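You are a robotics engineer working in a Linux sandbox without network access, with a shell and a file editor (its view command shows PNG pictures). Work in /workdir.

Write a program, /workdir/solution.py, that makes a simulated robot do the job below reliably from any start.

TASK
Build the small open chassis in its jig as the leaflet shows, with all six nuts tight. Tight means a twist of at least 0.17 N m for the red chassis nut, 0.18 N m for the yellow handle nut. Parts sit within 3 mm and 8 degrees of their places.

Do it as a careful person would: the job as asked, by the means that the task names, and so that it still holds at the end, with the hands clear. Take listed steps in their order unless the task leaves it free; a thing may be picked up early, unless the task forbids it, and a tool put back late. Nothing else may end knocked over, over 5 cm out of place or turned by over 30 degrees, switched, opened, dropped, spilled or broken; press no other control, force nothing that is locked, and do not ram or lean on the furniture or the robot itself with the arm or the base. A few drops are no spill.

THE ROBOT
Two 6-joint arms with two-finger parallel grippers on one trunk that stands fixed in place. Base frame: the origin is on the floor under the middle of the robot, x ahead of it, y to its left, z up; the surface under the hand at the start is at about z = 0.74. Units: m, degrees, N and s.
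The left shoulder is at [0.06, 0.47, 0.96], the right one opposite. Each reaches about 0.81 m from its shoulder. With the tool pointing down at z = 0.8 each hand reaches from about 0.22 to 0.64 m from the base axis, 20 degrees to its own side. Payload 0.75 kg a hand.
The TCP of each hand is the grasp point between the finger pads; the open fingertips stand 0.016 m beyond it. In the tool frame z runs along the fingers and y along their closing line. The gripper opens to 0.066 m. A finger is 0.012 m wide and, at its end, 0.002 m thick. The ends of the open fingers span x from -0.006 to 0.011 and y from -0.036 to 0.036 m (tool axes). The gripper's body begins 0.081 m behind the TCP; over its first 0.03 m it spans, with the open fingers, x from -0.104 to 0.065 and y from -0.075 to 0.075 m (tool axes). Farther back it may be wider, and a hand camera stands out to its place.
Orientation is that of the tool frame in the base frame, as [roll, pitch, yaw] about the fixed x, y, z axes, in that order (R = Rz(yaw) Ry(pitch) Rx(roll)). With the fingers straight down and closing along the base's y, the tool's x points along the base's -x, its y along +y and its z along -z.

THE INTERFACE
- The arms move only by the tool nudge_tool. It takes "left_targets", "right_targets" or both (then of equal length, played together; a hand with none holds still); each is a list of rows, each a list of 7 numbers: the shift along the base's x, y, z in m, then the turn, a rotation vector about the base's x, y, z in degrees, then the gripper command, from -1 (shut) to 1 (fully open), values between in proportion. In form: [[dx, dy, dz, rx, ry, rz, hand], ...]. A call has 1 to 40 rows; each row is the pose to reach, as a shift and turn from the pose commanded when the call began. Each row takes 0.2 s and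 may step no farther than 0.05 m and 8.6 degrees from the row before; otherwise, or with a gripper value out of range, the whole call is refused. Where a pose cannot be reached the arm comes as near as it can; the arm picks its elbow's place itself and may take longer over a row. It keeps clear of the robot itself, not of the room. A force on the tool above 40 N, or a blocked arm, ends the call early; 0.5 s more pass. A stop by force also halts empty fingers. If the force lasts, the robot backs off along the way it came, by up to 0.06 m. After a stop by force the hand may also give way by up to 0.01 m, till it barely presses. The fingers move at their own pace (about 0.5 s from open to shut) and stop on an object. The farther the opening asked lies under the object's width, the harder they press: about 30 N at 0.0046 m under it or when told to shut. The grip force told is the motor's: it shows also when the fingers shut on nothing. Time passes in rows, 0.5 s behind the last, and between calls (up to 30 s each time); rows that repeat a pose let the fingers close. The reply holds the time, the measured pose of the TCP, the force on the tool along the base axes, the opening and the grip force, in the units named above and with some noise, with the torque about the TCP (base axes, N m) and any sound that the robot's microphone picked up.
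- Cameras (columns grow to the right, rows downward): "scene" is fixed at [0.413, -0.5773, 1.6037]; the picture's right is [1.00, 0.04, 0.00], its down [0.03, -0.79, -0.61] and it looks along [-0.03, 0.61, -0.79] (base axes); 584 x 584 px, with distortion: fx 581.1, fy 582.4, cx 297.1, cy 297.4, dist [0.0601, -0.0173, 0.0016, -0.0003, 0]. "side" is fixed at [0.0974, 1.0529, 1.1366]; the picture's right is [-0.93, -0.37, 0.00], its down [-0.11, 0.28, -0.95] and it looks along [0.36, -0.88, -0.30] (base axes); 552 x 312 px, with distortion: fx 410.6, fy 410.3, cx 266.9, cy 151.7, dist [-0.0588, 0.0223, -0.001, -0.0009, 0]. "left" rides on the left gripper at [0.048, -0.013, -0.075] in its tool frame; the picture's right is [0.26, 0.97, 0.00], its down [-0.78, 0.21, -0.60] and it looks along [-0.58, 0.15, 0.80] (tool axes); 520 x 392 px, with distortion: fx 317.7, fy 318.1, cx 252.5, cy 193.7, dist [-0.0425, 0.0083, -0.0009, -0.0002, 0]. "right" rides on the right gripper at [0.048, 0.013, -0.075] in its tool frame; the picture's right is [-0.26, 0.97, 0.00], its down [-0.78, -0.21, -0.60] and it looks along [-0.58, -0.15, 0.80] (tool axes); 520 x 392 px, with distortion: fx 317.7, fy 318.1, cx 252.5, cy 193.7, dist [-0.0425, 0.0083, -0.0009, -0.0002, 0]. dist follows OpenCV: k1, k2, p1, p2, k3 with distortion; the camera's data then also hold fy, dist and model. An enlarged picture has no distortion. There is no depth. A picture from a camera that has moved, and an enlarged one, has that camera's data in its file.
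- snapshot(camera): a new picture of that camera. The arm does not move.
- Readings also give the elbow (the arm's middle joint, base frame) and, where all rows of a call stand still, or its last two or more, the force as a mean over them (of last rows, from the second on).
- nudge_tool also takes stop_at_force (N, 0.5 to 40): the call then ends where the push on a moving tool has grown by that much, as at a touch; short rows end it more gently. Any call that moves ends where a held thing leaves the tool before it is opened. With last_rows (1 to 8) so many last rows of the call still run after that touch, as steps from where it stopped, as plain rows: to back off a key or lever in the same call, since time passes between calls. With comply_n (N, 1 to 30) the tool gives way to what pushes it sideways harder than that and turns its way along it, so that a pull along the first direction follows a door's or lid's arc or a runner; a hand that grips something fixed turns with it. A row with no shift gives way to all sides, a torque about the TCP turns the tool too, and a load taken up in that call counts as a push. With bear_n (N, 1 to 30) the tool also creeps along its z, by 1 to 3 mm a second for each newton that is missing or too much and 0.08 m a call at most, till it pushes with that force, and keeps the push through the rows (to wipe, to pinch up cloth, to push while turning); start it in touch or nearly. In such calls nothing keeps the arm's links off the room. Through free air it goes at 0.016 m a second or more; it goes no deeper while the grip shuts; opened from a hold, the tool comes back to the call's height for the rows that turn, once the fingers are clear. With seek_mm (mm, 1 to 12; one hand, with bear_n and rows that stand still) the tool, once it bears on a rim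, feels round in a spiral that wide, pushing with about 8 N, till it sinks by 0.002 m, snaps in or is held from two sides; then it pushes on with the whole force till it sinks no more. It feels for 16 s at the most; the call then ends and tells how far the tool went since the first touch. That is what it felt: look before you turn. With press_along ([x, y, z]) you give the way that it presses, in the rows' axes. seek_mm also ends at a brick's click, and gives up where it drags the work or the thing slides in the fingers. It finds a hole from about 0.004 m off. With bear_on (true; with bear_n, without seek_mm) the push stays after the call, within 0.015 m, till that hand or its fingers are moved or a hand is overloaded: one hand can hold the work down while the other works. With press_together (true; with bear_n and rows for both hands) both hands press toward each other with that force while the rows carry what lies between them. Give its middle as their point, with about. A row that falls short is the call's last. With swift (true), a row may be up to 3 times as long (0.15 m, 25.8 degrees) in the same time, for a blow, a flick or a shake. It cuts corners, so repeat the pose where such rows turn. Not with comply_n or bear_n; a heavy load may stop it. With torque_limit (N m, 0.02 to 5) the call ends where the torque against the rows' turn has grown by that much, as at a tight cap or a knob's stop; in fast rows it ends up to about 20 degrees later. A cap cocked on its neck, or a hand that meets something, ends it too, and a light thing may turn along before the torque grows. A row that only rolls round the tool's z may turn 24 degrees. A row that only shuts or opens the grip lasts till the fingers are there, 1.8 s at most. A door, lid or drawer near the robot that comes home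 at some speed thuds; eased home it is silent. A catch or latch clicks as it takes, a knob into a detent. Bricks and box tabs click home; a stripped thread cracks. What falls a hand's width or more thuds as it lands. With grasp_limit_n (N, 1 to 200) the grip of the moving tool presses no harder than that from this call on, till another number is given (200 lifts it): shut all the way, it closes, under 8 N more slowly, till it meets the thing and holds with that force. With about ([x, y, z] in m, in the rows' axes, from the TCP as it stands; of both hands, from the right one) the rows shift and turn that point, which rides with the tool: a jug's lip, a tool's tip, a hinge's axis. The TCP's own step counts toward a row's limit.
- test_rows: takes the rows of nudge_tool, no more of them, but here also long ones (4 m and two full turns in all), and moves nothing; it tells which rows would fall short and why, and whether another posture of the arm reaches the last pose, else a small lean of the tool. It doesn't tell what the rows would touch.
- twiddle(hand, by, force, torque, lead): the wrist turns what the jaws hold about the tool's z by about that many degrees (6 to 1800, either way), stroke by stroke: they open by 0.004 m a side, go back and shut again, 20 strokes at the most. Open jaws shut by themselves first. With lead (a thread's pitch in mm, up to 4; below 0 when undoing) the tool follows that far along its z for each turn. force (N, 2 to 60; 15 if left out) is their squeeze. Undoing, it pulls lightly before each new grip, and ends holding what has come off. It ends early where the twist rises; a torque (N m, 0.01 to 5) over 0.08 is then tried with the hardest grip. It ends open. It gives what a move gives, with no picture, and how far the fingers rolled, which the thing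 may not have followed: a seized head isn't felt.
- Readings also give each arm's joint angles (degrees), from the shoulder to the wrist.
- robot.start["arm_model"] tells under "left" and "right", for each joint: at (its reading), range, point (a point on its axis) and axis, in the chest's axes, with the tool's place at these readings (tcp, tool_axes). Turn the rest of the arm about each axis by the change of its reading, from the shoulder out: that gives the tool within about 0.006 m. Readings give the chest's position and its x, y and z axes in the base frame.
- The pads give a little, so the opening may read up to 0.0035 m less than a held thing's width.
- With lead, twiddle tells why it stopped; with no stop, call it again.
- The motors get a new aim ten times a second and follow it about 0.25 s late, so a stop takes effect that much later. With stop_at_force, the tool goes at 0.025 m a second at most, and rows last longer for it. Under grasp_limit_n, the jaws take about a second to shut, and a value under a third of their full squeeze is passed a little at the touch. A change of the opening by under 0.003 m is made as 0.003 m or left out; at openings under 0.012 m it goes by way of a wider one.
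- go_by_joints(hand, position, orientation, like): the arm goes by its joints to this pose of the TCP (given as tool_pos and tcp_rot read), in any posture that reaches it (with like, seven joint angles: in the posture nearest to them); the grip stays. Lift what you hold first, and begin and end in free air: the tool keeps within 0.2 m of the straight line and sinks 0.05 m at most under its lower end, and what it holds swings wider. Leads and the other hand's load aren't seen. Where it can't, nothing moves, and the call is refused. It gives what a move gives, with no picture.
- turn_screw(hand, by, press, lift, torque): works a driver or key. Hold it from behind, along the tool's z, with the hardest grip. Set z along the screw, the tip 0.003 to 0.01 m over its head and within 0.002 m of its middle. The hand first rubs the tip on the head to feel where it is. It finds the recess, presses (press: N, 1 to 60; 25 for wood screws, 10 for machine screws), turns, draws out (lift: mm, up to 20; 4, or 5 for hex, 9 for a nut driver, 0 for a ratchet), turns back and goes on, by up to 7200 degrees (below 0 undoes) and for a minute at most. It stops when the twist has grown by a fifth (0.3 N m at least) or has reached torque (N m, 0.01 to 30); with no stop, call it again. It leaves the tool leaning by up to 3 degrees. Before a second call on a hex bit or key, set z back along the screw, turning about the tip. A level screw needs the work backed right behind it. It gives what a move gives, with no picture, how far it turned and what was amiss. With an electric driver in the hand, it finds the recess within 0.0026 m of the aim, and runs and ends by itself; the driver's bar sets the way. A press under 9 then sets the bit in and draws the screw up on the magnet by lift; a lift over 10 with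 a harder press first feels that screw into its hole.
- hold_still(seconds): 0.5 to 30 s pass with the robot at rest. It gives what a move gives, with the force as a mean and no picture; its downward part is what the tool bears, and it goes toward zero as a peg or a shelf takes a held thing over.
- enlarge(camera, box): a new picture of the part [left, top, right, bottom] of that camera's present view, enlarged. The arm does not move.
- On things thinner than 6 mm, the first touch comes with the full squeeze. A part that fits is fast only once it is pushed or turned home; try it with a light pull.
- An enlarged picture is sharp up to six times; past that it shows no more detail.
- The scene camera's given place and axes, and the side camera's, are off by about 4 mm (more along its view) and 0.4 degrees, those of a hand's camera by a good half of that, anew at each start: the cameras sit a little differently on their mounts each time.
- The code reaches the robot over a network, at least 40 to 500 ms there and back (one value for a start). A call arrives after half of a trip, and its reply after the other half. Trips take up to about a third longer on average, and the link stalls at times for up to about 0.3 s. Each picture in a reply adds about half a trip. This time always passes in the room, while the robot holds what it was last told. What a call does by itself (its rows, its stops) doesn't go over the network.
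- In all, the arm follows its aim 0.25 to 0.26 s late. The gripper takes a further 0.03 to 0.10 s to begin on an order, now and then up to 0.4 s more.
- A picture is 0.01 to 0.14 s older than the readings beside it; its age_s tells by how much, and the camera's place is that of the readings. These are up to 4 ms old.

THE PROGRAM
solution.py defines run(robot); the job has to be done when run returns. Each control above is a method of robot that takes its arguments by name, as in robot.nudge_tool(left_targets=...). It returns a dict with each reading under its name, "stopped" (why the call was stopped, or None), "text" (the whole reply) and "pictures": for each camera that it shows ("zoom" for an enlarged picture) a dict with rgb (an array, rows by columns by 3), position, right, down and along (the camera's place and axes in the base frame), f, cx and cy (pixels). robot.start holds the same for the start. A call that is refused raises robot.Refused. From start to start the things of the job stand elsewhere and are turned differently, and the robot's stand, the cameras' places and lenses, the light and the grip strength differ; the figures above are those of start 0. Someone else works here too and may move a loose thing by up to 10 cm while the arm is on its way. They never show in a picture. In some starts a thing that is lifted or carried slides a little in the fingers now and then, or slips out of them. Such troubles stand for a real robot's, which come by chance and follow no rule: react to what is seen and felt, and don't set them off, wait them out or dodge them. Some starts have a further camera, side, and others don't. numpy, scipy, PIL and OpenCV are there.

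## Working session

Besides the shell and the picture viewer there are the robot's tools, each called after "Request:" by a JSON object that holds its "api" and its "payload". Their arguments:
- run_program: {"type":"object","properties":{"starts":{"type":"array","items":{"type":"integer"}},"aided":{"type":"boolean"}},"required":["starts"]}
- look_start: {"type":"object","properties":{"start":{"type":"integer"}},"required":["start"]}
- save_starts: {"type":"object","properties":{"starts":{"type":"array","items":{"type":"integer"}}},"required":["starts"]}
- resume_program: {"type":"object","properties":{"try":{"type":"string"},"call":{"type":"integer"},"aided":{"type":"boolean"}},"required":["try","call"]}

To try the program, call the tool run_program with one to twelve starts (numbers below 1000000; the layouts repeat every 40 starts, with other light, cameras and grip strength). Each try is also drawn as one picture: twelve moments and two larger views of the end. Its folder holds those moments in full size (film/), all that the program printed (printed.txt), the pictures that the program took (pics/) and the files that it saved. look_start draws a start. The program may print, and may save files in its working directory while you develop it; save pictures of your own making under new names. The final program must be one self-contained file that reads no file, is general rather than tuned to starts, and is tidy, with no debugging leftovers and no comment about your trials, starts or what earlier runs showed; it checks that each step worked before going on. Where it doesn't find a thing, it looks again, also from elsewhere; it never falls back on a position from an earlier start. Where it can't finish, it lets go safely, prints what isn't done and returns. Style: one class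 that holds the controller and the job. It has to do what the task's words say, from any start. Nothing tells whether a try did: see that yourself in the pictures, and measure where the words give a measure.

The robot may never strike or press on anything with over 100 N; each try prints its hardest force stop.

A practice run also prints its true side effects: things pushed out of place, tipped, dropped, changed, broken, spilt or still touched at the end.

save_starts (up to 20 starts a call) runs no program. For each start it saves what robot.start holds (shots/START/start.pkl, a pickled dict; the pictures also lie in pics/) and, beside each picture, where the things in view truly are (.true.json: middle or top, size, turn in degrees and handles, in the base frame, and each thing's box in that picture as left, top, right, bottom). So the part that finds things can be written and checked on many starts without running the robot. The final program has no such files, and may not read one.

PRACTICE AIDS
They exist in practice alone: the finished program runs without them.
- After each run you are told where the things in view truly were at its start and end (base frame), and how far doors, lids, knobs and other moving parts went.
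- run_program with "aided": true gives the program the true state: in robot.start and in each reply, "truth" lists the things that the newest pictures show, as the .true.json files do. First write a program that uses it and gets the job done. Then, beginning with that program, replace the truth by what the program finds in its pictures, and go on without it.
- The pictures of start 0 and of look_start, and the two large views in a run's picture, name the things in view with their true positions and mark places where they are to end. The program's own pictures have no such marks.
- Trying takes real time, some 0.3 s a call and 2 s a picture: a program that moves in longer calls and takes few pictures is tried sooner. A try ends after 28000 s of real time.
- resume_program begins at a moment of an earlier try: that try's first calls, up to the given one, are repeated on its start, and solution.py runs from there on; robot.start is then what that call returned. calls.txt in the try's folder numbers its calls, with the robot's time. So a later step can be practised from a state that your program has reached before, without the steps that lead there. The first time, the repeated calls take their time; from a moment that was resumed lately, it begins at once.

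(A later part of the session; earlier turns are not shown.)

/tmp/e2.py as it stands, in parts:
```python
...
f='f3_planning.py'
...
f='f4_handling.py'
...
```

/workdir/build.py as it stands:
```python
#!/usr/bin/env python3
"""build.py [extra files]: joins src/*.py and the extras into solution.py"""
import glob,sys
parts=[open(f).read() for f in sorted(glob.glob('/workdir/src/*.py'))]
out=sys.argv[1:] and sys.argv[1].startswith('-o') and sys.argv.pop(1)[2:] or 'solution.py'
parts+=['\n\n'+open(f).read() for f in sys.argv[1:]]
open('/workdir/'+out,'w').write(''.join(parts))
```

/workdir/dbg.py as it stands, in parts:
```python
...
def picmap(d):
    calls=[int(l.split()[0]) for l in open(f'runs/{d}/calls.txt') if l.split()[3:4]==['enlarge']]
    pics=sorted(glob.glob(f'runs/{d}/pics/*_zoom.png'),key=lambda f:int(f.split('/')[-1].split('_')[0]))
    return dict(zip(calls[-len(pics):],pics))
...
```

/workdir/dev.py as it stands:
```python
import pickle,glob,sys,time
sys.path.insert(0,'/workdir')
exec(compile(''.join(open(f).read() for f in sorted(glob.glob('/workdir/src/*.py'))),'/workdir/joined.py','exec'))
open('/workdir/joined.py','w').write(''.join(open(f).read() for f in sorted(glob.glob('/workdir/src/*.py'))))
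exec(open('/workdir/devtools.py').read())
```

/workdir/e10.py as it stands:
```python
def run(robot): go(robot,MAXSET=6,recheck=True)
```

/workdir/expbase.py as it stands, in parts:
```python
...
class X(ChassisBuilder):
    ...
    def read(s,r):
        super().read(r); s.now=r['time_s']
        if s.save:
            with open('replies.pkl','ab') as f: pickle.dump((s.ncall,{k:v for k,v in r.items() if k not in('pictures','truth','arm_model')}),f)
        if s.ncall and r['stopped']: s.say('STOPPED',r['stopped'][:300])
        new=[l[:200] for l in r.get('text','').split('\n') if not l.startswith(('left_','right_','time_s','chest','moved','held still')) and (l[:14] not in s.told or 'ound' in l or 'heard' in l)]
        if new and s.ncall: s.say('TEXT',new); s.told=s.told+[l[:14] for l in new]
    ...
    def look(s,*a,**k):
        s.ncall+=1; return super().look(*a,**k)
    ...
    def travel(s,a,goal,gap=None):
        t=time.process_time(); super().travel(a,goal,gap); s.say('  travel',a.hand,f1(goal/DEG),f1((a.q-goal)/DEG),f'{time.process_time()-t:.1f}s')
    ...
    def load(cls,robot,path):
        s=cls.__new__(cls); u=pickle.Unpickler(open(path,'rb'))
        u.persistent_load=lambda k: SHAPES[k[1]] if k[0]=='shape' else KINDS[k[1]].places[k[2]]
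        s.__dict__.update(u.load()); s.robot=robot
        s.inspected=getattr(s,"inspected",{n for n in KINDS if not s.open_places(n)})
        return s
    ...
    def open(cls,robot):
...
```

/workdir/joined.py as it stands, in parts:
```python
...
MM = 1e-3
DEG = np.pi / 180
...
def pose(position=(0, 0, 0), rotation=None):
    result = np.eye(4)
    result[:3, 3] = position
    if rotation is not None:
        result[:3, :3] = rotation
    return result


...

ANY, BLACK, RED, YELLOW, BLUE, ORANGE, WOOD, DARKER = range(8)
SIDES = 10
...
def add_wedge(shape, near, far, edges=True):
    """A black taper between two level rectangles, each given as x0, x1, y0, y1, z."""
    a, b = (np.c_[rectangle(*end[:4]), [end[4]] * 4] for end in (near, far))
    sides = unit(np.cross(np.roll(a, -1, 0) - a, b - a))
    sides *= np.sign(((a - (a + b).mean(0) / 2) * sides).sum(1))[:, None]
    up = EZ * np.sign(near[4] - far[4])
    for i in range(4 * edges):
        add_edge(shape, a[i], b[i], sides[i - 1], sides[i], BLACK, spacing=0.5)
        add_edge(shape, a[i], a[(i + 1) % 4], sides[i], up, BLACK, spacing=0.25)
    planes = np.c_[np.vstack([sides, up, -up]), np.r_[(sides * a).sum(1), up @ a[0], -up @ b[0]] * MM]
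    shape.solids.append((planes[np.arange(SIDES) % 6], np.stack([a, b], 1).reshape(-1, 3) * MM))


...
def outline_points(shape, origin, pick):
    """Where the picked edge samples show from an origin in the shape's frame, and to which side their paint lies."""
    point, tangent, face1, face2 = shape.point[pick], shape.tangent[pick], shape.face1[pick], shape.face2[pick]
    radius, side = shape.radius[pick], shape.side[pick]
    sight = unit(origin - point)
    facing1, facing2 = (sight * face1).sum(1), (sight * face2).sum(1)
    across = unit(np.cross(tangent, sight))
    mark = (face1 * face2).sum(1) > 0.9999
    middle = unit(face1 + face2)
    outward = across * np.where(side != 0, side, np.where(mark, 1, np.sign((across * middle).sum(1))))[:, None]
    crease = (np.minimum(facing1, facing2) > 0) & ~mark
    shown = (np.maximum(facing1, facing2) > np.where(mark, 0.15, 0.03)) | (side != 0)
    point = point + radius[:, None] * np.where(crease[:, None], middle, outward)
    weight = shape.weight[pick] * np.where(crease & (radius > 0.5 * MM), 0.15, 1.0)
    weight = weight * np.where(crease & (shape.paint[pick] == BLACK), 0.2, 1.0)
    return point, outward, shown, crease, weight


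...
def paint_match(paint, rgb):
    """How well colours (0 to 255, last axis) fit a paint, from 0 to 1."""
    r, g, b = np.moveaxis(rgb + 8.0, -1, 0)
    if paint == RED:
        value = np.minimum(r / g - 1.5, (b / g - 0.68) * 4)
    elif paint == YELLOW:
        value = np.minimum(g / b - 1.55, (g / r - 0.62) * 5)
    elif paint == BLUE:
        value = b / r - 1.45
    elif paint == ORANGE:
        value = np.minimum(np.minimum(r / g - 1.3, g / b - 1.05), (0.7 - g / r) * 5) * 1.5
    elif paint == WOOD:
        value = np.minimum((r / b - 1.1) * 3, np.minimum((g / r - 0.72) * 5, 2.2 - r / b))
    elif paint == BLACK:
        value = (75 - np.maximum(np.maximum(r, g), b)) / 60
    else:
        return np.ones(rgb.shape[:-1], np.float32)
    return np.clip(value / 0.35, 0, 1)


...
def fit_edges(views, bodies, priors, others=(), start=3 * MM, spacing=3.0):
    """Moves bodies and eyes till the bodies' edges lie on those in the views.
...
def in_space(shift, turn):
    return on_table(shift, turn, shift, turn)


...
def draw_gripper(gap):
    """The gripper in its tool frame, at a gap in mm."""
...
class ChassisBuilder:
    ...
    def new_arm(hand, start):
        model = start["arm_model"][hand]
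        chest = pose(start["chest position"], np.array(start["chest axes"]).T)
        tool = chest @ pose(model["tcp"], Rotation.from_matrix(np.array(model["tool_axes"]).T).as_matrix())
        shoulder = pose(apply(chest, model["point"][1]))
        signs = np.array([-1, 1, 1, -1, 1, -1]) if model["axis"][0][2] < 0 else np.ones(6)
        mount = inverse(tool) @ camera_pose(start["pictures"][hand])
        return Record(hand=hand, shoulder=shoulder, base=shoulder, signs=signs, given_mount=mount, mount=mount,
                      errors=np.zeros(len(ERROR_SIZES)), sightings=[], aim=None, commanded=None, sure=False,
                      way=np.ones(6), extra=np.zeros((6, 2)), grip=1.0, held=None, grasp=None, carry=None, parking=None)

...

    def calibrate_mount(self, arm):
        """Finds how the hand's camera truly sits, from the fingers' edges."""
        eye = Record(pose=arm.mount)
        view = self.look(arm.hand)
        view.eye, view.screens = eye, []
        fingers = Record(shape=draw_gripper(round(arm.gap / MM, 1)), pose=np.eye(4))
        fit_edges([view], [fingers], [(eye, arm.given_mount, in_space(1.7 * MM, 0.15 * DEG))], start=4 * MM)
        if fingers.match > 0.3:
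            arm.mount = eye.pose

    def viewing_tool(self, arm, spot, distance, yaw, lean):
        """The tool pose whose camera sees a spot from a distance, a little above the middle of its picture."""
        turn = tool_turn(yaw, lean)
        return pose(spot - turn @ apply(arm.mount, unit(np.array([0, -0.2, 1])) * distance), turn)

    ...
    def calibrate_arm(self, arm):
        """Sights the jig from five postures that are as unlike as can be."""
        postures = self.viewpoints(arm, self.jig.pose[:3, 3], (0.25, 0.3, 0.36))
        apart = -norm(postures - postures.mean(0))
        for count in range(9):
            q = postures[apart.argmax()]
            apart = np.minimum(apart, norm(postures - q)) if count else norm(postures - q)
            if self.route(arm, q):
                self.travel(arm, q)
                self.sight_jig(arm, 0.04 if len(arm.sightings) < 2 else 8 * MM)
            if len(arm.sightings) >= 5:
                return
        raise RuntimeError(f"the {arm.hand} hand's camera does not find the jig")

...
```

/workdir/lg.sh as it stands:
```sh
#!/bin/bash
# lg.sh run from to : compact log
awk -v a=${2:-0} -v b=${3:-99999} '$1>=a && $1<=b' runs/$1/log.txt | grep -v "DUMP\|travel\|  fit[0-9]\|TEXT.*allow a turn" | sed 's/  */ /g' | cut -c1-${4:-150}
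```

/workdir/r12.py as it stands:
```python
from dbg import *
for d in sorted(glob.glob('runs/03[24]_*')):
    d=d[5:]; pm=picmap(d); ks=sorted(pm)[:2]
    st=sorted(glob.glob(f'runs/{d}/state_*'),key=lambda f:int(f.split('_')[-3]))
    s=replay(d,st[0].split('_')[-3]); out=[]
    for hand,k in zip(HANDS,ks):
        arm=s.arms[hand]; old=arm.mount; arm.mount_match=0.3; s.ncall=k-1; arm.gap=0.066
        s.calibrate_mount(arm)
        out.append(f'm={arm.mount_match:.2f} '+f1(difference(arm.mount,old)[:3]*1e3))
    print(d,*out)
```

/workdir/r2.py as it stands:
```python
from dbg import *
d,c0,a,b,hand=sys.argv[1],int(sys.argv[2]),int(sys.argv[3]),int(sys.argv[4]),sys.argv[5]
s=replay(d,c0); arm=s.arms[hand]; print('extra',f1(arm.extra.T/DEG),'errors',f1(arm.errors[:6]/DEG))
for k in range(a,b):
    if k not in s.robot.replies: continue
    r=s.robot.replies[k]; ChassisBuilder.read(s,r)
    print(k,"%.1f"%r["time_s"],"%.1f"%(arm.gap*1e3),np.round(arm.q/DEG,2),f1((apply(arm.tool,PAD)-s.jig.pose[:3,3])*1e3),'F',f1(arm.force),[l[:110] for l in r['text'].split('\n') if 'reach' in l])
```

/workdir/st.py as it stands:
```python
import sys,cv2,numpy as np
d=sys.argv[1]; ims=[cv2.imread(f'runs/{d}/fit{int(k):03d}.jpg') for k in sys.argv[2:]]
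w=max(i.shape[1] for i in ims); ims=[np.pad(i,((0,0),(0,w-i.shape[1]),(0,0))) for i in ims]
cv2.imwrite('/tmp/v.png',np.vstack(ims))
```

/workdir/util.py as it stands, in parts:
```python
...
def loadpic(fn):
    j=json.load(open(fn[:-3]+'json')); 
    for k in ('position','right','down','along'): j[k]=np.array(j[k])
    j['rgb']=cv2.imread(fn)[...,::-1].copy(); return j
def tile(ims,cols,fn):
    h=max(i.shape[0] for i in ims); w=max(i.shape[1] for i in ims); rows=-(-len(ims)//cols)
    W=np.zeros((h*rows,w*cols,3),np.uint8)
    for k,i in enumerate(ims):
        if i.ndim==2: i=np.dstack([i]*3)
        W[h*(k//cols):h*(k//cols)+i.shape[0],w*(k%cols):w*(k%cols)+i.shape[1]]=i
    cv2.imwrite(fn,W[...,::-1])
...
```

```bash
cd /workdir; cat > ed.py <<'E'
def P(f): return '/workdir/src/'+f+('' if f.endswith('.py') else '.py')
def sub(f,a,b,cnt=1):
    s=open(P(f)).read(); assert a in s,(f,a); open(P(f),'w').write(s.replace(a,b,cnt))
def cut(f,a,b,new):
    s=open(P(f)).read(); i=s.index(a); j=s.index(b,i) if b else len(s); open(P(f),'w').write(s[:i]+new+s[j:])
E
python3 - <<'E'
from ed import *
sub('b_shapes','ANY, BLACK, RED, YELLOW, BLUE, ORANGE, WOOD, DARKER = range(8)','ANY, BLACK, SLATE, RED, YELLOW, BLUE, ORANGE, WOOD, DARKER = range(9)')
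sub('b_shapes','"""A black taper','"""A dark grey taper')
sub('b_shapes','sides[i], BLACK, spacing=0.5)','sides[i], SLATE, spacing=0.5)')
sub('b_shapes','up, BLACK, spacing=0.25)','up, SLATE, spacing=0.25)')
sub('d_vision','crease & (shape.paint[pick] == BLACK)','crease & np.isin(shape.paint[pick], (BLACK, SLATE))')
sub('d_vision','''    elif paint == BLACK:
        value = (75 - np.maximum(np.maximum(r, g), b)) / 60''','''    elif paint in (BLACK, SLATE):
        value = ((80 if paint == BLACK else 120) - np.maximum(np.maximum(r, g), b)) / 60''')
cut('f2_seeing','    def calibrate_mount','    def viewing_tool','''    def calibrate_mount(self, arm):
        """Finds how the hand's camera truly sits, from the fingers' edges."""
        view, fingers = self.look(arm.hand), Record(shape=draw_gripper(round(arm.gap / MM, 1)), pose=np.eye(4))
        for shift in itertools.product((0, -4 * MM, 4 * MM), repeat=3):
            view.eye, view.screens = Record(pose=pose(shift) @ arm.given_mount), []
            fit_edges([view], [fingers], [(view.eye, arm.given_mount, in_space(2.5 * MM, 0.15 * DEG))], start=2 * MM)
            if fingers.match > arm.mount_match:
                arm.mount, arm.mount_match = view.eye.pose, fingers.match

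''')
sub('f2_seeing','''                self.travel(arm, q)
                self.sight_jig''','''                self.travel(arm, q)
                if arm.mount_match < 0.6:
                    self.calibrate_mount(arm)
                self.sight_jig''')
sub('f1_motion','given_mount=mount, mount=mount,\n','given_mount=mount, mount=mount, mount_match=0.3,\n')
E
python3 build.py devtools.py expbase.py e10.py; OMP_NUM_THREADS=1 python3 r12.py
```

```text
032_start15 m=0.78 [0.1 -0.1 -0.1] m=0.78 [0.1 0.0 -0.1]
032_start43 m=0.80 [0.1 -0.0 -0.1] m=0.77 [0.1 0.0 -0.2]
032_start46 m=0.76 [-0.0 -0.0 -0.0] m=0.77 [0.0 0.0 0.0]
032_start50 m=0.75 [0.0 0.0 0.0] m=0.75 [0.0 -0.0 0.0]
032_start56 m=0.78 [0.0 0.0 0.0] m=0.78 [0.0 -0.0 -0.0]
032_start81 m=0.77 [0.0 0.0 0.0] m=0.77 [0.0 0.0 0.0]
032_start84 m=0.77 [-0.0 0.0 0.2] m=0.78 [-0.1 -0.0 0.2]
032_start87 m=0.79 [-0.0 0.0 0.2] m=0.80 [-0.0 -0.1 0.2]
032_start88 m=0.80 [-0.0 -0.0 -0.0] m=0.77 [0.0 0.0 0.0]
032_start89 m=0.77 [0.0 0.0 0.0] m=0.79 [0.0 -0.0 0.0]
032_start91 m=0.79 [-0.0 0.0 0.0] m=0.78 [0.0 -0.0 0.0]
032_start93 m=0.74 [0.1 -0.0 -0.1] m=0.79 [0.1 -0.0 -0.2]
034_start120 m=0.79 [0.0 0.1 0.0] m=0.79 [0.0 -0.0 0.0]
034_start122 m=0.78 [0.1 -0.0 -0.1] m=0.78 [0.1 0.0 -0.1]
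034_start125 m=0.80 [0.1 -0.0 -0.1] m=0.77 [0.1 0.0 -0.1]
034_start126 m=0.80 [2.6 -2.8 -6.1] m=0.79 [0.1 -0.0 -0.1]
034_start129 m=0.72 [0.1 -0.0 -0.2] m=0.79 [0.1 -0.0 -0.1]
034_start132 m=0.75 [-0.0 -0.0 0.0] m=0.76 [0.0 0.0 0.0]
034_start134 m=0.79 [0.1 -0.0 -0.1] m=0.77 [0.1 0.0 -0.2]
034_start135 m=0.78 [0.0 0.0 0.0] m=0.77 [0.1 -0.0 0.0]
034_start137 m=0.80 [-0.0 0.0 0.2] m=0.78 [-0.0 -0.0 0.2]
034_start138 m=0.79 [0.1 -0.0 -0.1] m=0.76 [0.1 0.0 -0.2]
034_start139 m=0.76 [0.0 0.0 0.0] m=0.75 [-0.0 0.0 0.0]
034_start50 m=0.75 [0.0 0.0 0.0] m=0.75 [0.0 -0.0 0.0]
```

```bash
cd /workdir; ./lg.sh 034_start120 360 440 330 | grep -v settle | head -40; ls runs/034_start120 | grep -v "fit\|state"; ls runs/034_start120/film
```

```text
 361 684s measured cross [1.3 -0.7 0.4 -0.5 0.2 -0.1] F [0.9 -2.1 -7.6] gap 26.0
 361 684s DELIVERED cross [0.6 -90.6 42.6 0.0 -0.0 -0.0] True
 362 688s PLAN cross left cost 0.5 w 20.0 tip [-20.0 0.0 6.9] lean 10 from [71.9 392.5 -0.0 0.0 0.0 158.5] to [0.5 90.0 42.5 0.0 0.0 0.0] 0.0s
 374 718s picked gap 19.2 sq 33.0 tips in part [19.4 -0.1 7.7]
 376 722s STOPPED stopped in row 6 (left hand): the held thing left the tool; the commanded pose is now the measured one
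 376 722s TEXT ['stopped in row 6 (left hand): the held thing left the tool; the commanded pose is now the measured one']
 377 723s dump the cross rail has left the left hand
 384 733s SURVEY [532.3 550.0 888.3] missing {} 67s
 384 733s carrier[79.3 -339.6 0.0 0.0] carrier[13.2 -228.8 0.0 0.0] upright[146.3 254.3 -0.0 0.0] handle[-102.7 -183.4 0.0 0.0] yellow[13.0 -449.2 0.0 0.0] upright[-159.4 305.1 -0.0 0.0] red[-148.0 -403.1 0.0 0.0] red[-166.5 -258.8 0.0 0.0] red[159.0 -278.3 0.0 0.0] red[-95.4 -257.7 0.0 0.0] yellow[159.4 -408.6 0.0 0.0] foot*[59
 385 766s PLAN cross left cost 1.1 w 20.0 tip [-40.0 0.0 6.0] lean 0 from [34.5 407.5 -1.0 0.2 0.7 158.8] to [0.5 90.0 42.5 0.0 0.0 0.0] 0.1s
 397 791s picked gap 19.2 sq 32.4 tips in part [40.0 -0.1 5.3]
 402 799s measured cross [0.5 -0.7 44.6 -0.7 0.1 -0.0] F [0.7 0.9 3.0] gap 19.2
 409 807s measured cross [0.7 -1.3 36.6 -0.7 0.4 0.1] F [3.5 -0.8 -2.5] gap 19.2
 413 812s measured cross [-1.4 0.7 29.4 0.3 1.0 0.1] F [-5.6 2.2 1.2] gap 19.2
 417 817s measured cross [0.4 0.0 0.5 -0.2 0.2 0.0] F [1.5 -0.9 13.9] gap 19.2
 422 824s measured cross [1.2 -1.0 0.3 -0.6 0.2 -0.1] F [1.6 -0.2 -8.0] gap 26.0
 422 824s DELIVERED cross [1.2 88.8 42.5 -0.0 -0.0 -179.9] True
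 426 836s INSPECT cross 2 0.64 0.66 0.65 0.68
 427 839s PLAN red left cost 0.7 w 24.0 tip [0.0 0.0 7.7] lean 20 from [-166.5 -258.8 0.0 0.0 -0.0 -50.2] to [59.5 -90.3 62.6 0.0 0.0 0.0] 0.0s
 440 872s picked gap 21.2 sq 32.7 tips in part [-0.5 0.1 9.5]
calls.txt
film
film.png
log.txt
pics
printed.txt
replies.pkl
solution.py
00_0s.png
01_104s.png
02_319s.png
03_607s.png
04_1101s.png
05_1397s.png
06_1701s.png
07_1951s.png
08_2150s.png
09_2241s.png
10_2376s.png
11_2482s.png
```

```bash
cd /workdir; python3 -c "
import cv2
im=cv2.imread('runs/034_start120/film.png'); print(im.shape); h=im.shape[0]; cv2.imwrite('/tmp/v.png',im[int(h*0.52):])"; grep -h "FOOT\|STROKES\|TIGHT\|SETBACK\|wriggled" runs/034_start120/log.txt | sed 's/  */ /g' | cut -c1-110 | awk '$1>600' | head -50
```

```text
(1000, 1280, 3)
 632 1246s FOOT [([0.54, 0.06, 0.781], 88.0, 0)]
 700 1394s FOOT [([0.54, 0.06, 0.781], 89.0, 0)]
 736 1453s TIGHT red [60.0 -91.0 62.9 0.3 0.0 -42.5]
 779 1535s STROKES left lean 0 -248 315
 788 1568s FOOT [([0.42, 0.06, 0.781], -90.0, 0)]
 795 1582s FOOT [([0.42, 0.06, 0.781], -90.0, 0)]
 809 1619s FOOT [([0.42, 0.061, 0.786], -103.0, 2)]
 812 1632s wriggled
 818 1637s FOOT [([0.421, 0.06, 0.785], -97.0, 2)]
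 830 1666s FOOT [([0.421, 0.06, 0.785], -98.0, 2)]
 842 1698s FOOT [([0.421, 0.06, 0.785], -97.0, 2)]
 848 1720s SETBACK RuntimeError('stopped in row 10 (left hand): the held thing left the tool; the commanded po
 858 1736s STROKES left lean 10 -251 225
 868 1757s FOOT [([0.421, 0.06, 0.785], -98.0, 2)]
 877 1784s FOOT [([0.421, 0.06, 0.785], -98.0, 2)]
 879 1794s SETBACK RuntimeError('stopped in row 15 (left hand): the held thing left the tool; the commanded po
 889 1812s STROKES left lean 15 -64 45
 896 1826s FOOT [([0.421, 0.06, 0.785], -98.0, 2)]
 904 1839s FOOT [([0.421, 0.06, 0.785], -98.0, 2)]
 948 1931s FOOT [([0.421, 0.06, 0.785], -98.0, 2)]
 951 1947s wriggled
 956 1948s FOOT [([0.42, 0.06, 0.785], -98.0, 1)]
1004 2053s FOOT [([0.421, 0.06, 0.785], -98.0, 2)]
1007 2069s wriggled
1012 2070s FOOT [([0.42, 0.06, 0.785], -97.0, 1)]
1048 2147s FOOT [([0.421, 0.06, 0.785], -97.0, 2)]
1051 2163s wriggled
1056 2164s FOOT [([0.42, 0.06, 0.785], -97.0, 1)]
1074 2193s SETBACK RuntimeError('the red nut has not come tight') < next_step:2350 next_step:2189 tighten:2333
1082 2210s STROKES left lean 20 -64 45
1089 2227s FOOT [([0.421, 0.06, 0.785], -98.0, 2)]
1097 2240s FOOT [([0.421, 0.06, 0.785], -98.0, 2)]
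1117 2277s FOOT [([0.421, 0.06, 0.785], -98.0, 2)]
1120 2293s wriggled
1126 2299s FOOT [([0.421, 0.06, 0.785], -98.0, 2)]
1154 2355s FOOT [([0.421, 0.06, 0.785], -98.0, 2)]
1157 2371s wriggled
1162 2373s FOOT [([0.421, 0.06, 0.785], -98.0, 2)]
1190 2431s FOOT [([0.421, 0.06, 0.785], -98.0, 2)]
1193 2446s wriggled
1199 2452s FOOT [([0.421, 0.06, 0.785], -98.0, 2)]
1218 2480s SETBACK RuntimeError('the red nut has not come tight') < next_step:2350 next_step:2189 tighten:2333
```

View /tmp/v.png

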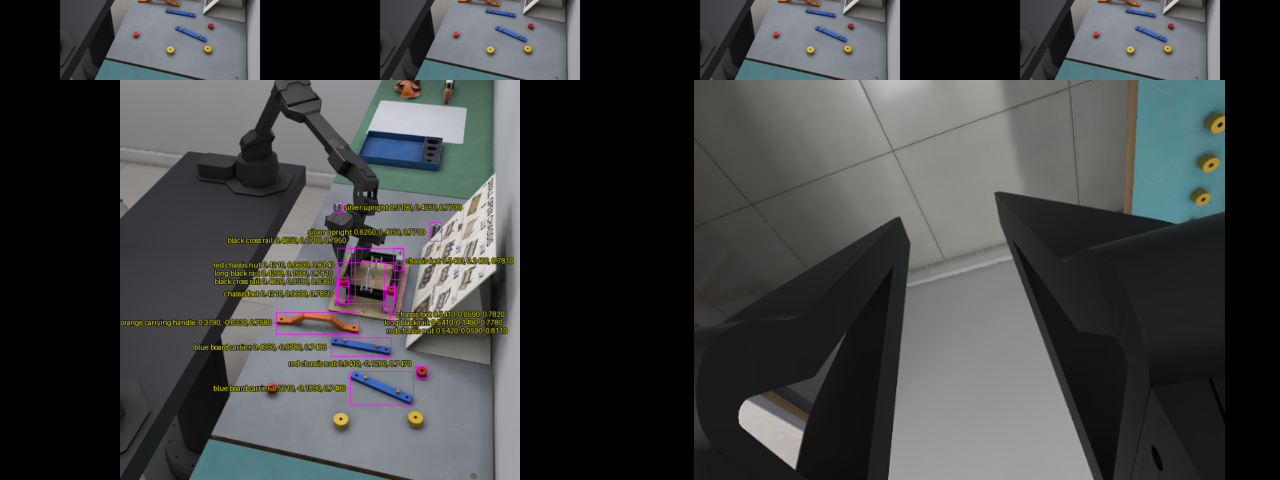

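```bash
cd /workdir; python3 -c "
import cv2,glob
from util import tile
fs=sorted(glob.glob('runs/034_start120/film/*'))[4:]
ims=[cv2.imread(f)[...,::-1] for f in fs]; print(ims[0].shape)
tile([cv2.resize(i[180:380,280:480],None,fx=2,fy=2,interpolation=cv2.INTER_CUBIC) for i in ims],4,'/tmp/v.png')"
```

```text
(400, 640, 3)
```

View /tmp/v.png

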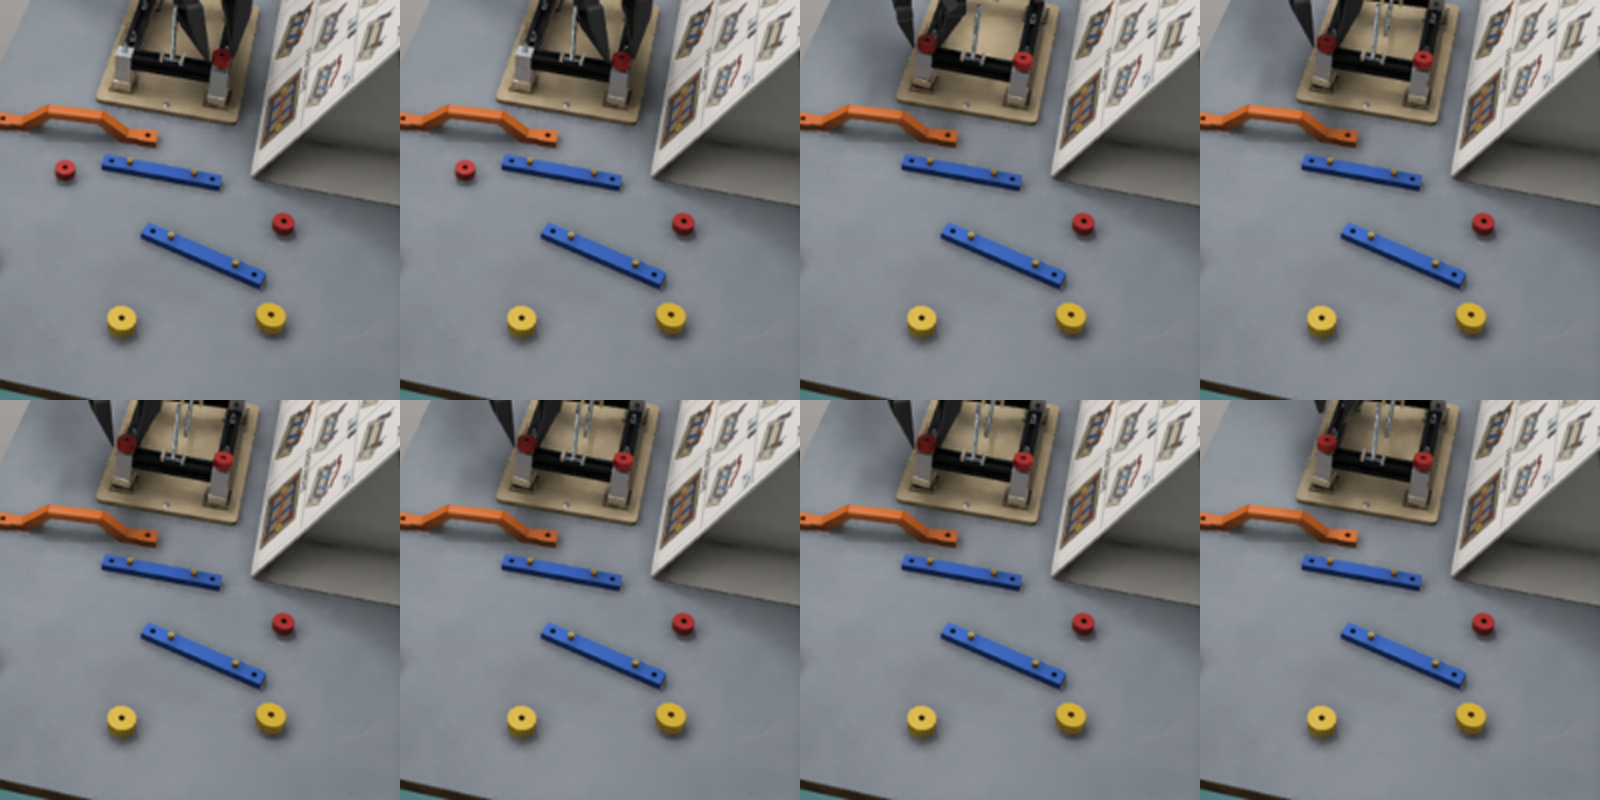

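```bash
cd /workdir; awk '$1>=730 && $1<=820' runs/034_start120/log.txt | grep -v "DUMP\|settle" | sed 's/  */ /g' | cut -c1-175
```

```text
 731 1450s felt 21.2/24(1-0.4) 21.2/34(1+0.2) 21.2/42(1-0.1) 21.2/47(1+0.2) 21.2/65(1-0.3)
 731 1450s PULLED True
 733 1453s felt o-4
 736 1453s fit66 red m=0.74 n=367 d [0.3 -0.2 -0.2 -0.6 -0.2 0.4] sd [0.1 0.1 0.0 0.2 0.3 1.7] eyes [0.63, 0.63, 0.61] [-1.2 0.8 -2.0 -0.8 -0.3 0.4] 0.6s
 736 1453s measured red [0.4 -0.7 0.3 0.3 -0.1 2.5] F [16.8 -9.5 -4.3] gap 31.2
 736 1453s TIGHT red [60.0 -91.0 62.9 0.3 0.0 -42.5]
 737 1457s PLAN red right cost 0.8 w 24.0 tip [0.0 0.0 7.7] lean 20 from [-96.2 -257.1 0.0 0.0 -0.0 -14.1] to [-60.5 -89.7 62.6 0.0 0.0 0.0] 0.0s
 739 1468s travel left [60.0 -35.0 125.0 0.0 80.0 0.0] [-0.1 0.3 -0.3 0.1 -0.1 -0.2] 0.2s
 742 1481s travel right [50.7 15.8 96.4 0.7 65.7 -1.8] [0.0 -0.1 0.2 -0.0 0.1 0.1] 0.3s
 746 1488s travel right [48.8 25.5 107.6 -1.4 24.9 0.6] [0.1 -0.4 0.2 -0.1 0.3 0.4] 0.2s
 747 1488s fit67 red m=0.62 n=110 d [-0.5 -0.1 0.0 -0.0 0.0 1.6] sd [1.4 1.4 0.0 0.0 0.0 2.9] eyes [0.65] [0.1 0.0 -0.5 0.0 -0.0 -0.0] 0.1s
 752 1499s picked gap 22.8 sq 32.7 tips in part [0.2 0.5 6.7]
 754 1506s travel right [55.5 51.4 50.2 2.7 56.4 -9.2] [-0.0 -0.0 -0.1 -0.3 0.3 0.2] 0.2s
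 757 1506s fit68 red m=0.73 n=205 d [-0.1 -0.6 -1.3 -0.0 0.3 -0.1] sd [0.1 0.1 0.1 0.3 0.4 1.9] eyes [0.67, 0.55, 0.61] [0.2 -0.7 -0.8 0.1 0.0 0.0] 0.6s
 757 1506s measured red [0.5 -1.3 24.7 -0.2 0.2 -0.2] F [2.0 3.3 4.2] gap 22.8
 765 1515s fit69 red m=0.71 n=197 d [0.1 0.1 -0.0 -0.0 0.1 -0.2] sd [0.1 0.1 0.1 0.3 0.4 1.9] eyes [0.66, 0.55, 0.62] [0.1 0.2 -0.1 0.0 -0.0 0.0] 0.5s
 765 1515s measured red [0.3 0.7 18.6 -0.0 0.2 -0.3] F [-7.3 -9.2 -1.3] gap 22.8
 769 1520s fit70 red m=0.73 n=201 d [0.1 0.4 -0.1 0.3 0.0 -0.2] sd [0.1 0.1 0.1 0.3 0.4 1.9] eyes [0.67, 0.58, 0.61] [-0.0 0.4 0.1 -0.1 -0.0 -0.1] 0.7s
 769 1520s measured red [-0.6 -0.6 7.9 -0.5 0.7 -0.4] F [-11.2 -15.2 0.0] gap 22.8
 773 1524s fit71 red m=0.72 n=200 d [-0.3 -0.2 -0.0 -0.5 0.3 -0.1] sd [0.1 0.1 0.1 0.3 0.4 1.9] eyes [0.66, 0.57, 0.61] [-0.3 -0.1 0.0 -0.0 -0.0 0.0] 0.8s
 773 1524s measured red [0.3 0.4 -0.2 -0.5 0.3 -0.0] F [10.2 15.4 -1.3] gap 22.8
 778 1531s fit72 red m=0.74 n=369 d [0.3 -0.0 0.2 0.1 0.0 0.1] sd [0.1 0.1 0.1 0.2 0.3 1.6] eyes [0.62, 0.6, 0.63] [0.6 0.4 -0.3 -0.1 0.1 0.1] 0.6s
 778 1531s measured red [0.3 -0.0 6.2 0.1 0.0 0.1] F [10.6 15.1 -4.2] gap 29.8
 778 1531s DELIVERED red [-60.4 -89.9 68.8 0.0 -0.0 0.1] True
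 779 1535s STROKES left lean 0 -248 315
 781 1551s travel right [-90.0 -35.0 125.0 0.0 80.0 0.0] [-0.3 -0.0 -0.1 -0.2 -0.1 0.0] 0.3s
 783 1563s travel left [-48.7 43.3 59.7 -1.1 75.4 0.2] [-0.1 0.1 -0.2 -0.0 0.2 0.3] 0.4s
 786 1563s fit73 red m=0.72 n=356 d [0.1 -0.0 0.0 0.2 -0.1 0.7] sd [0.1 0.1 0.1 0.2 0.3 1.5] eyes [0.65, 0.63, 0.62] [0.0 -0.1 -0.3 0.1 0.0 -0.0] 0.5s
 786 1563s measured red [0.1 -0.3 6.3 0.2 -0.1 0.9] F [1.6 -1.0 4.2] gap 31.2
 788 1568s FOOT [([0.42, 0.06, 0.781], -90.0, 0)]
 791 1582s felt C1[-0.5,-0.9,35.1] 31.2/0
 794 1582s fit74 red m=0.67 n=296 d [-0.1 0.0 0.0 0.1 0.3 0.5] sd [0.1 0.1 0.1 0.3 0.3 1.5] eyes [0.62, 0.63, 0.6] [0.9 -1.3 0.7 0.2 -0.2 0.0] 0.6s
 794 1582s measured red [0.1 -0.2 6.3 0.3 0.1 1.3] F [13.7 -15.8 -4.2] gap 31.2
 795 1582s FOOT [([0.42, 0.06, 0.781], -90.0, 0)]
 803 1614s felt LIFT 22.6/4(-11+5.6) o3 21.8/8(-2-1.5) o-2
 806 1614s fit75 red m=0.70 n=307 d [0.1 1.1 4.0 -1.4 1.0 -0.3] sd [0.1 0.1 0.1 0.3 0.3 1.5] eyes [0.57, 0.47, 0.5] [-0.5 0.7 -1.4 -0.1 0.1 -0.0] 0.5s
 806 1614s measured red [0.2 0.9 8.9 -1.1 1.1 1.0] F [9.5 -11.0 -3.9] gap 30.8
 809 1619s FOOT [([0.42, 0.061, 0.786], -103.0, 2)]
 810 1621s felt C2[-0.5,-1.2,-4.7]
 812 1632s wriggled
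 813 1633s felt o-2
 816 1633s fit76 red m=0.68 n=305 d [1.1 -1.6 -1.0 2.2 0.1 -0.1] sd [0.1 0.1 0.1 0.3 0.3 1.5] eyes [0.52, 0.5, 0.53] [0.3 0.2 0.8 -0.2 -0.0 0.1] 0.6s
 816 1633s measured red [1.3 -0.7 7.9 1.1 1.3 1.0] F [12.8 -14.5 -3.2] gap 31.2
 818 1637s FOOT [([0.421, 0.06, 0.785], -97.0, 2)]
```

```bash
cd /workdir; python3 st.py 034_start120 74 75; python3 r2.py 034_start120 779 788 804 left | cut -c1-150; python3 - <<'E'
import pickle
f=open('/workdir/runs/034_start120/replies.pkl','rb')
try:
    while True:
        k,r=pickle.load(f)
        if 795<k<804: print(k,[l for l in r['text'].split('\n') if not l.startswith(('left_','right_','time_s','chest'))])
except EOFError: pass
E
```

```text
extra [0.0 0.1 -0.3 0.0 -0.0 0.2 0.0 -0.0 -0.0 -0.2 0.1 -0.0] errors [-0.5 0.4 -0.1 0.8 1.6 -3.4]
789 1571.6 31.2 [ -48.68   45.18   62.87   -1.28   70.19 -157.33] [-60.2 -92.0 80.6] F [0.4 0.0 -4.7] []
790 1576.9 31.2 [-48.68  45.92  61.95  -0.83  70.69 157.7 ] [-56.5 -90.3 78.1] F [-4.5 5.2 2.0] []
791 1582.3 31.2 [ -48.67   45.41   62.61   -1.11   70.14 -157.15] [-58.9 -92.2 79.7] F [13.7 -15.8 -4.2] []
796 1587.5 23.0 [ -48.67   45.35   62.77   -1.24   70.25 -157.58] [-59.9 -91.7 79.5] F [11.3 -12.6 -0.2] []
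797 1592.9 22.6 [-48.43  44.81  62.66  -1.53  71.15 157.88] [-58.4 -88.3 85.1] F [13.2 -15.1 -4.6] []
798 1594.2 30.8 [-48.43  44.65  62.27  -1.43  71.4  158.16] [-57.2 -89.1 88.6] F [13.3 -15.5 -2.9] []
799 1599.6 30.8 [ -48.68   45.41   63.33   -1.44   69.77 -157.35] [-61.5 -91.2 76.1] F [-1.3 1.7 1.9] []
800 1601.3 22.6 [ -48.56   45.41   63.37   -1.33   69.59 -157.55] [-60.0 -90.5 76.0] F [4.7 -4.6 2.8] []
801 1607.2 21.8 [-48.59  45.74  63.04  -1.4   69.67 157.59] [-58.4 -89.8 74.5] F [-6.9 8.3 2.6] []
802 1608.5 30.8 [-48.57  45.83  63.34  -1.41  69.34 157.86] [-58.7 -89.2 72.1] F [2.8 -2.3 0.3] []
803 1613.9 30.8 [ -48.68   45.13   63.42   -1.47   69.32 -157.14] [-60.4 -92.7 78.3] F [9.5 -11.0 -3.9] []
796 ["left joints allow a turn about the tool's z of: [330.0, -10.0]"]
797 ["left joints allow a turn about the tool's z of: [10.0, -330.0]"]
798 ["left joints allow a turn about the tool's z of: [10.0, -330.0]"]
799 ["left joints allow a turn about the tool's z of: [330.0, -10.0]"]
800 ["left joints allow a turn about the tool's z of: [330.0, -10.0]"]
801 ["left joints allow a turn about the tool's z of: [10.0, -330.0]"]
802 ["left joints allow a turn about the tool's z of: [10.0, -330.0]"]
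803 ["left joints allow a turn about the tool's z of: [330.0, -10.0]"]
```

View /tmp/v.png

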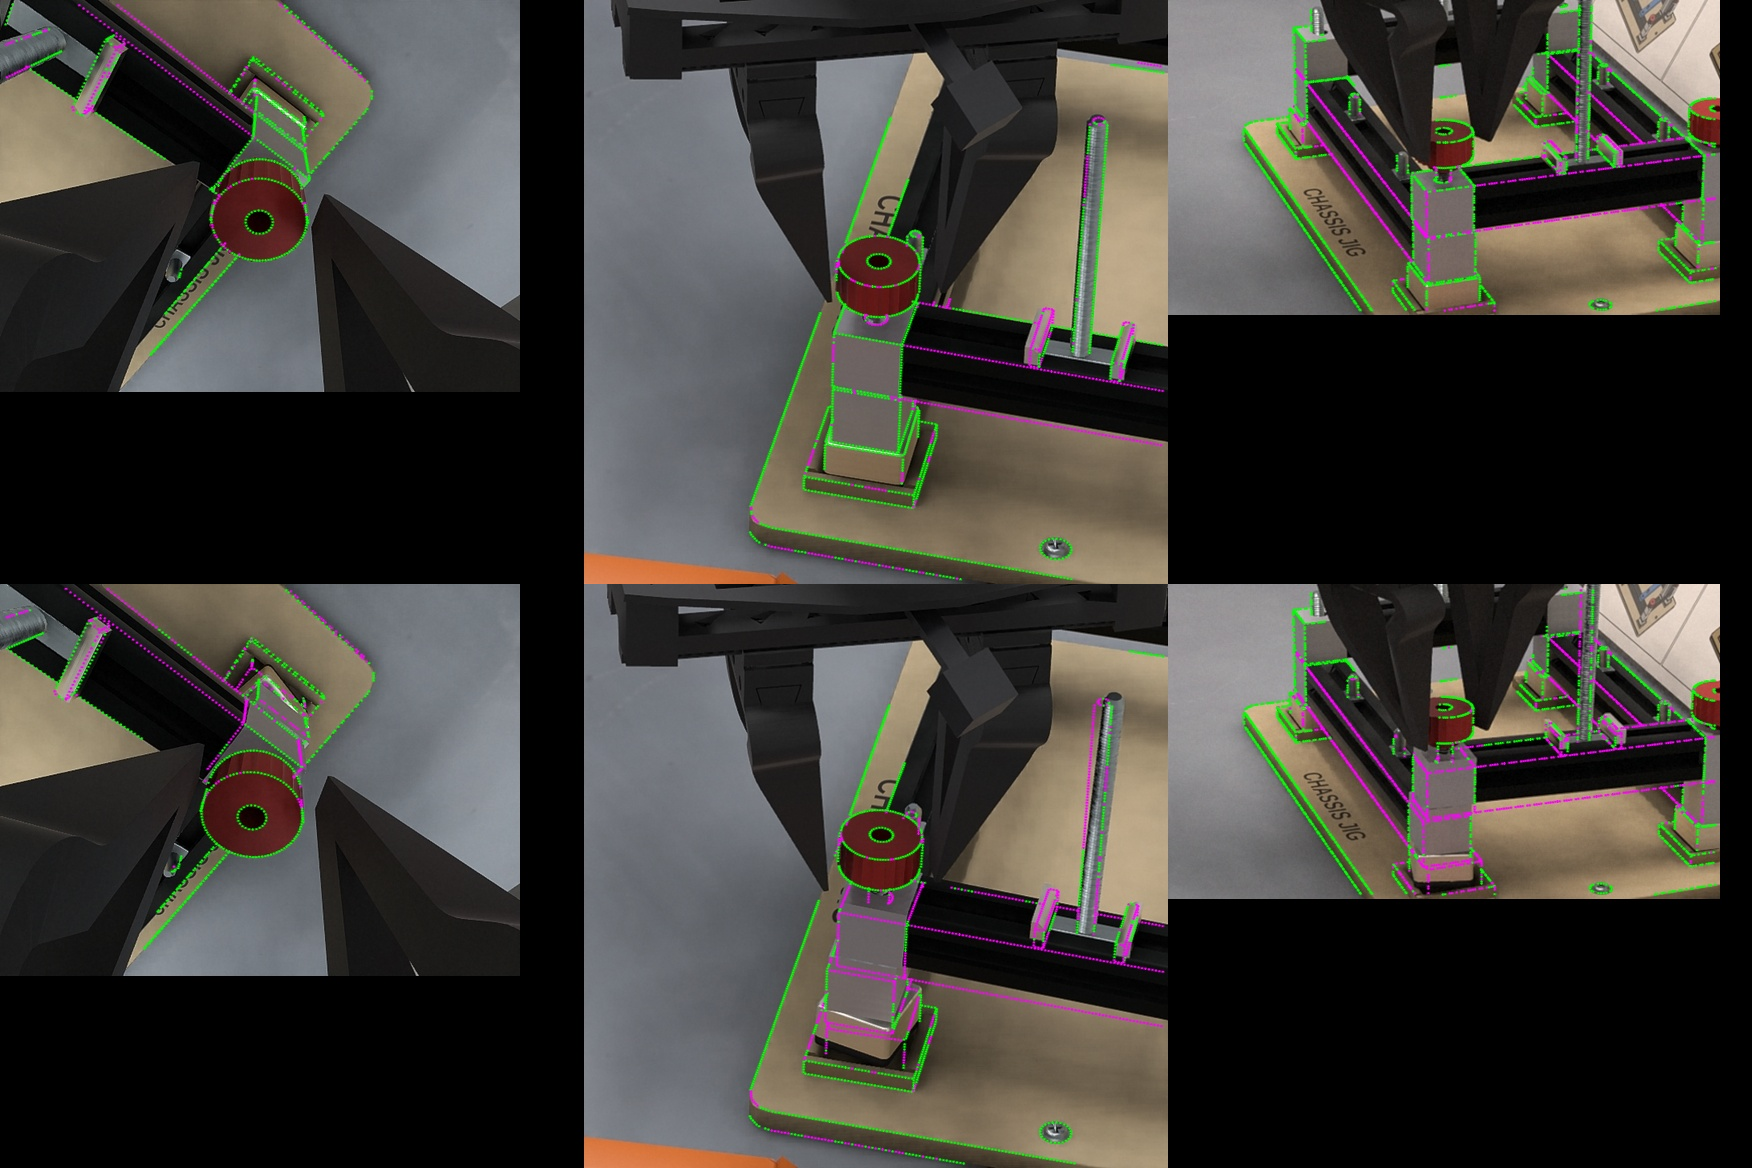

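```bash
cd /workdir; python3 -c "
import cv2,numpy as np
ims=[cv2.imread(f'runs/034_start120/fit{k:03d}.jpg')[:315,1168:1720] for k in (76,77,78)]
cv2.imwrite('/tmp/v.png',np.hstack(ims))";  python3 - <<'E'
import pickle
f=open('/workdir/runs/034_start120/replies.pkl','rb')
try:
    while True:
        k,r=pickle.load(f)
        t=[l for l in r['text'].split('\n') if not l.startswith(('left','right','time_s','chest'))]
        if 803<k<850 and t: print(k,t)
except EOFError: pass
E
```

```text
848 ['stopped in row 10 (left hand): the held thing left the tool; the commanded pose is now the measured one']
```

View /tmp/v.png

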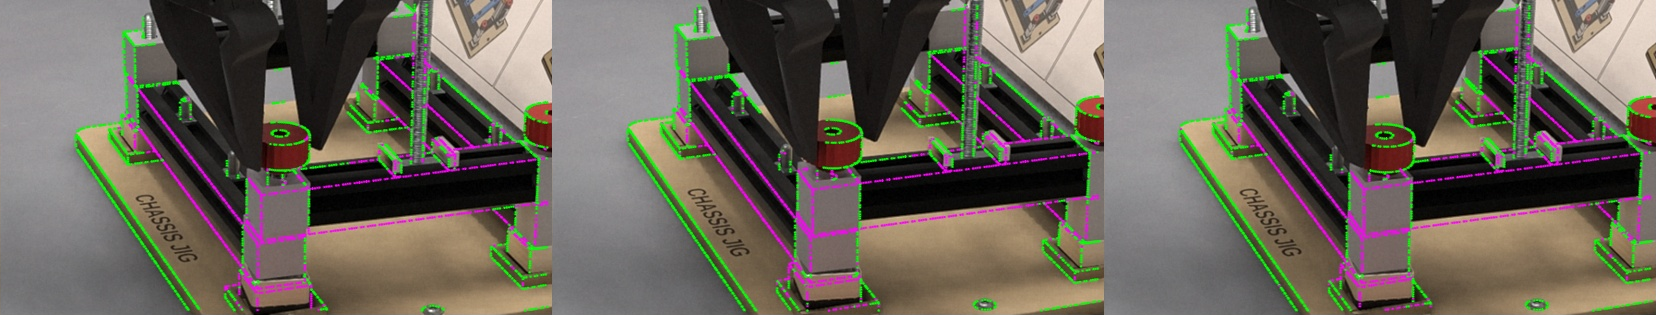

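```bash
cd /workdir; cat > r15.py <<'E'
from dbg import *
d=sys.argv[1]; pm=picmap(d); ks=[k for k in sorted(pm) if int(sys.argv[2])<=k<=int(sys.argv[3])]; print(ks)
tile([loadpic(pm[k])['rgb'] for k in ks],3,'/tmp/v.png')
E
python3 r15.py 034_start120 1075 1082
```

```text
[1079, 1080, 1081]
```

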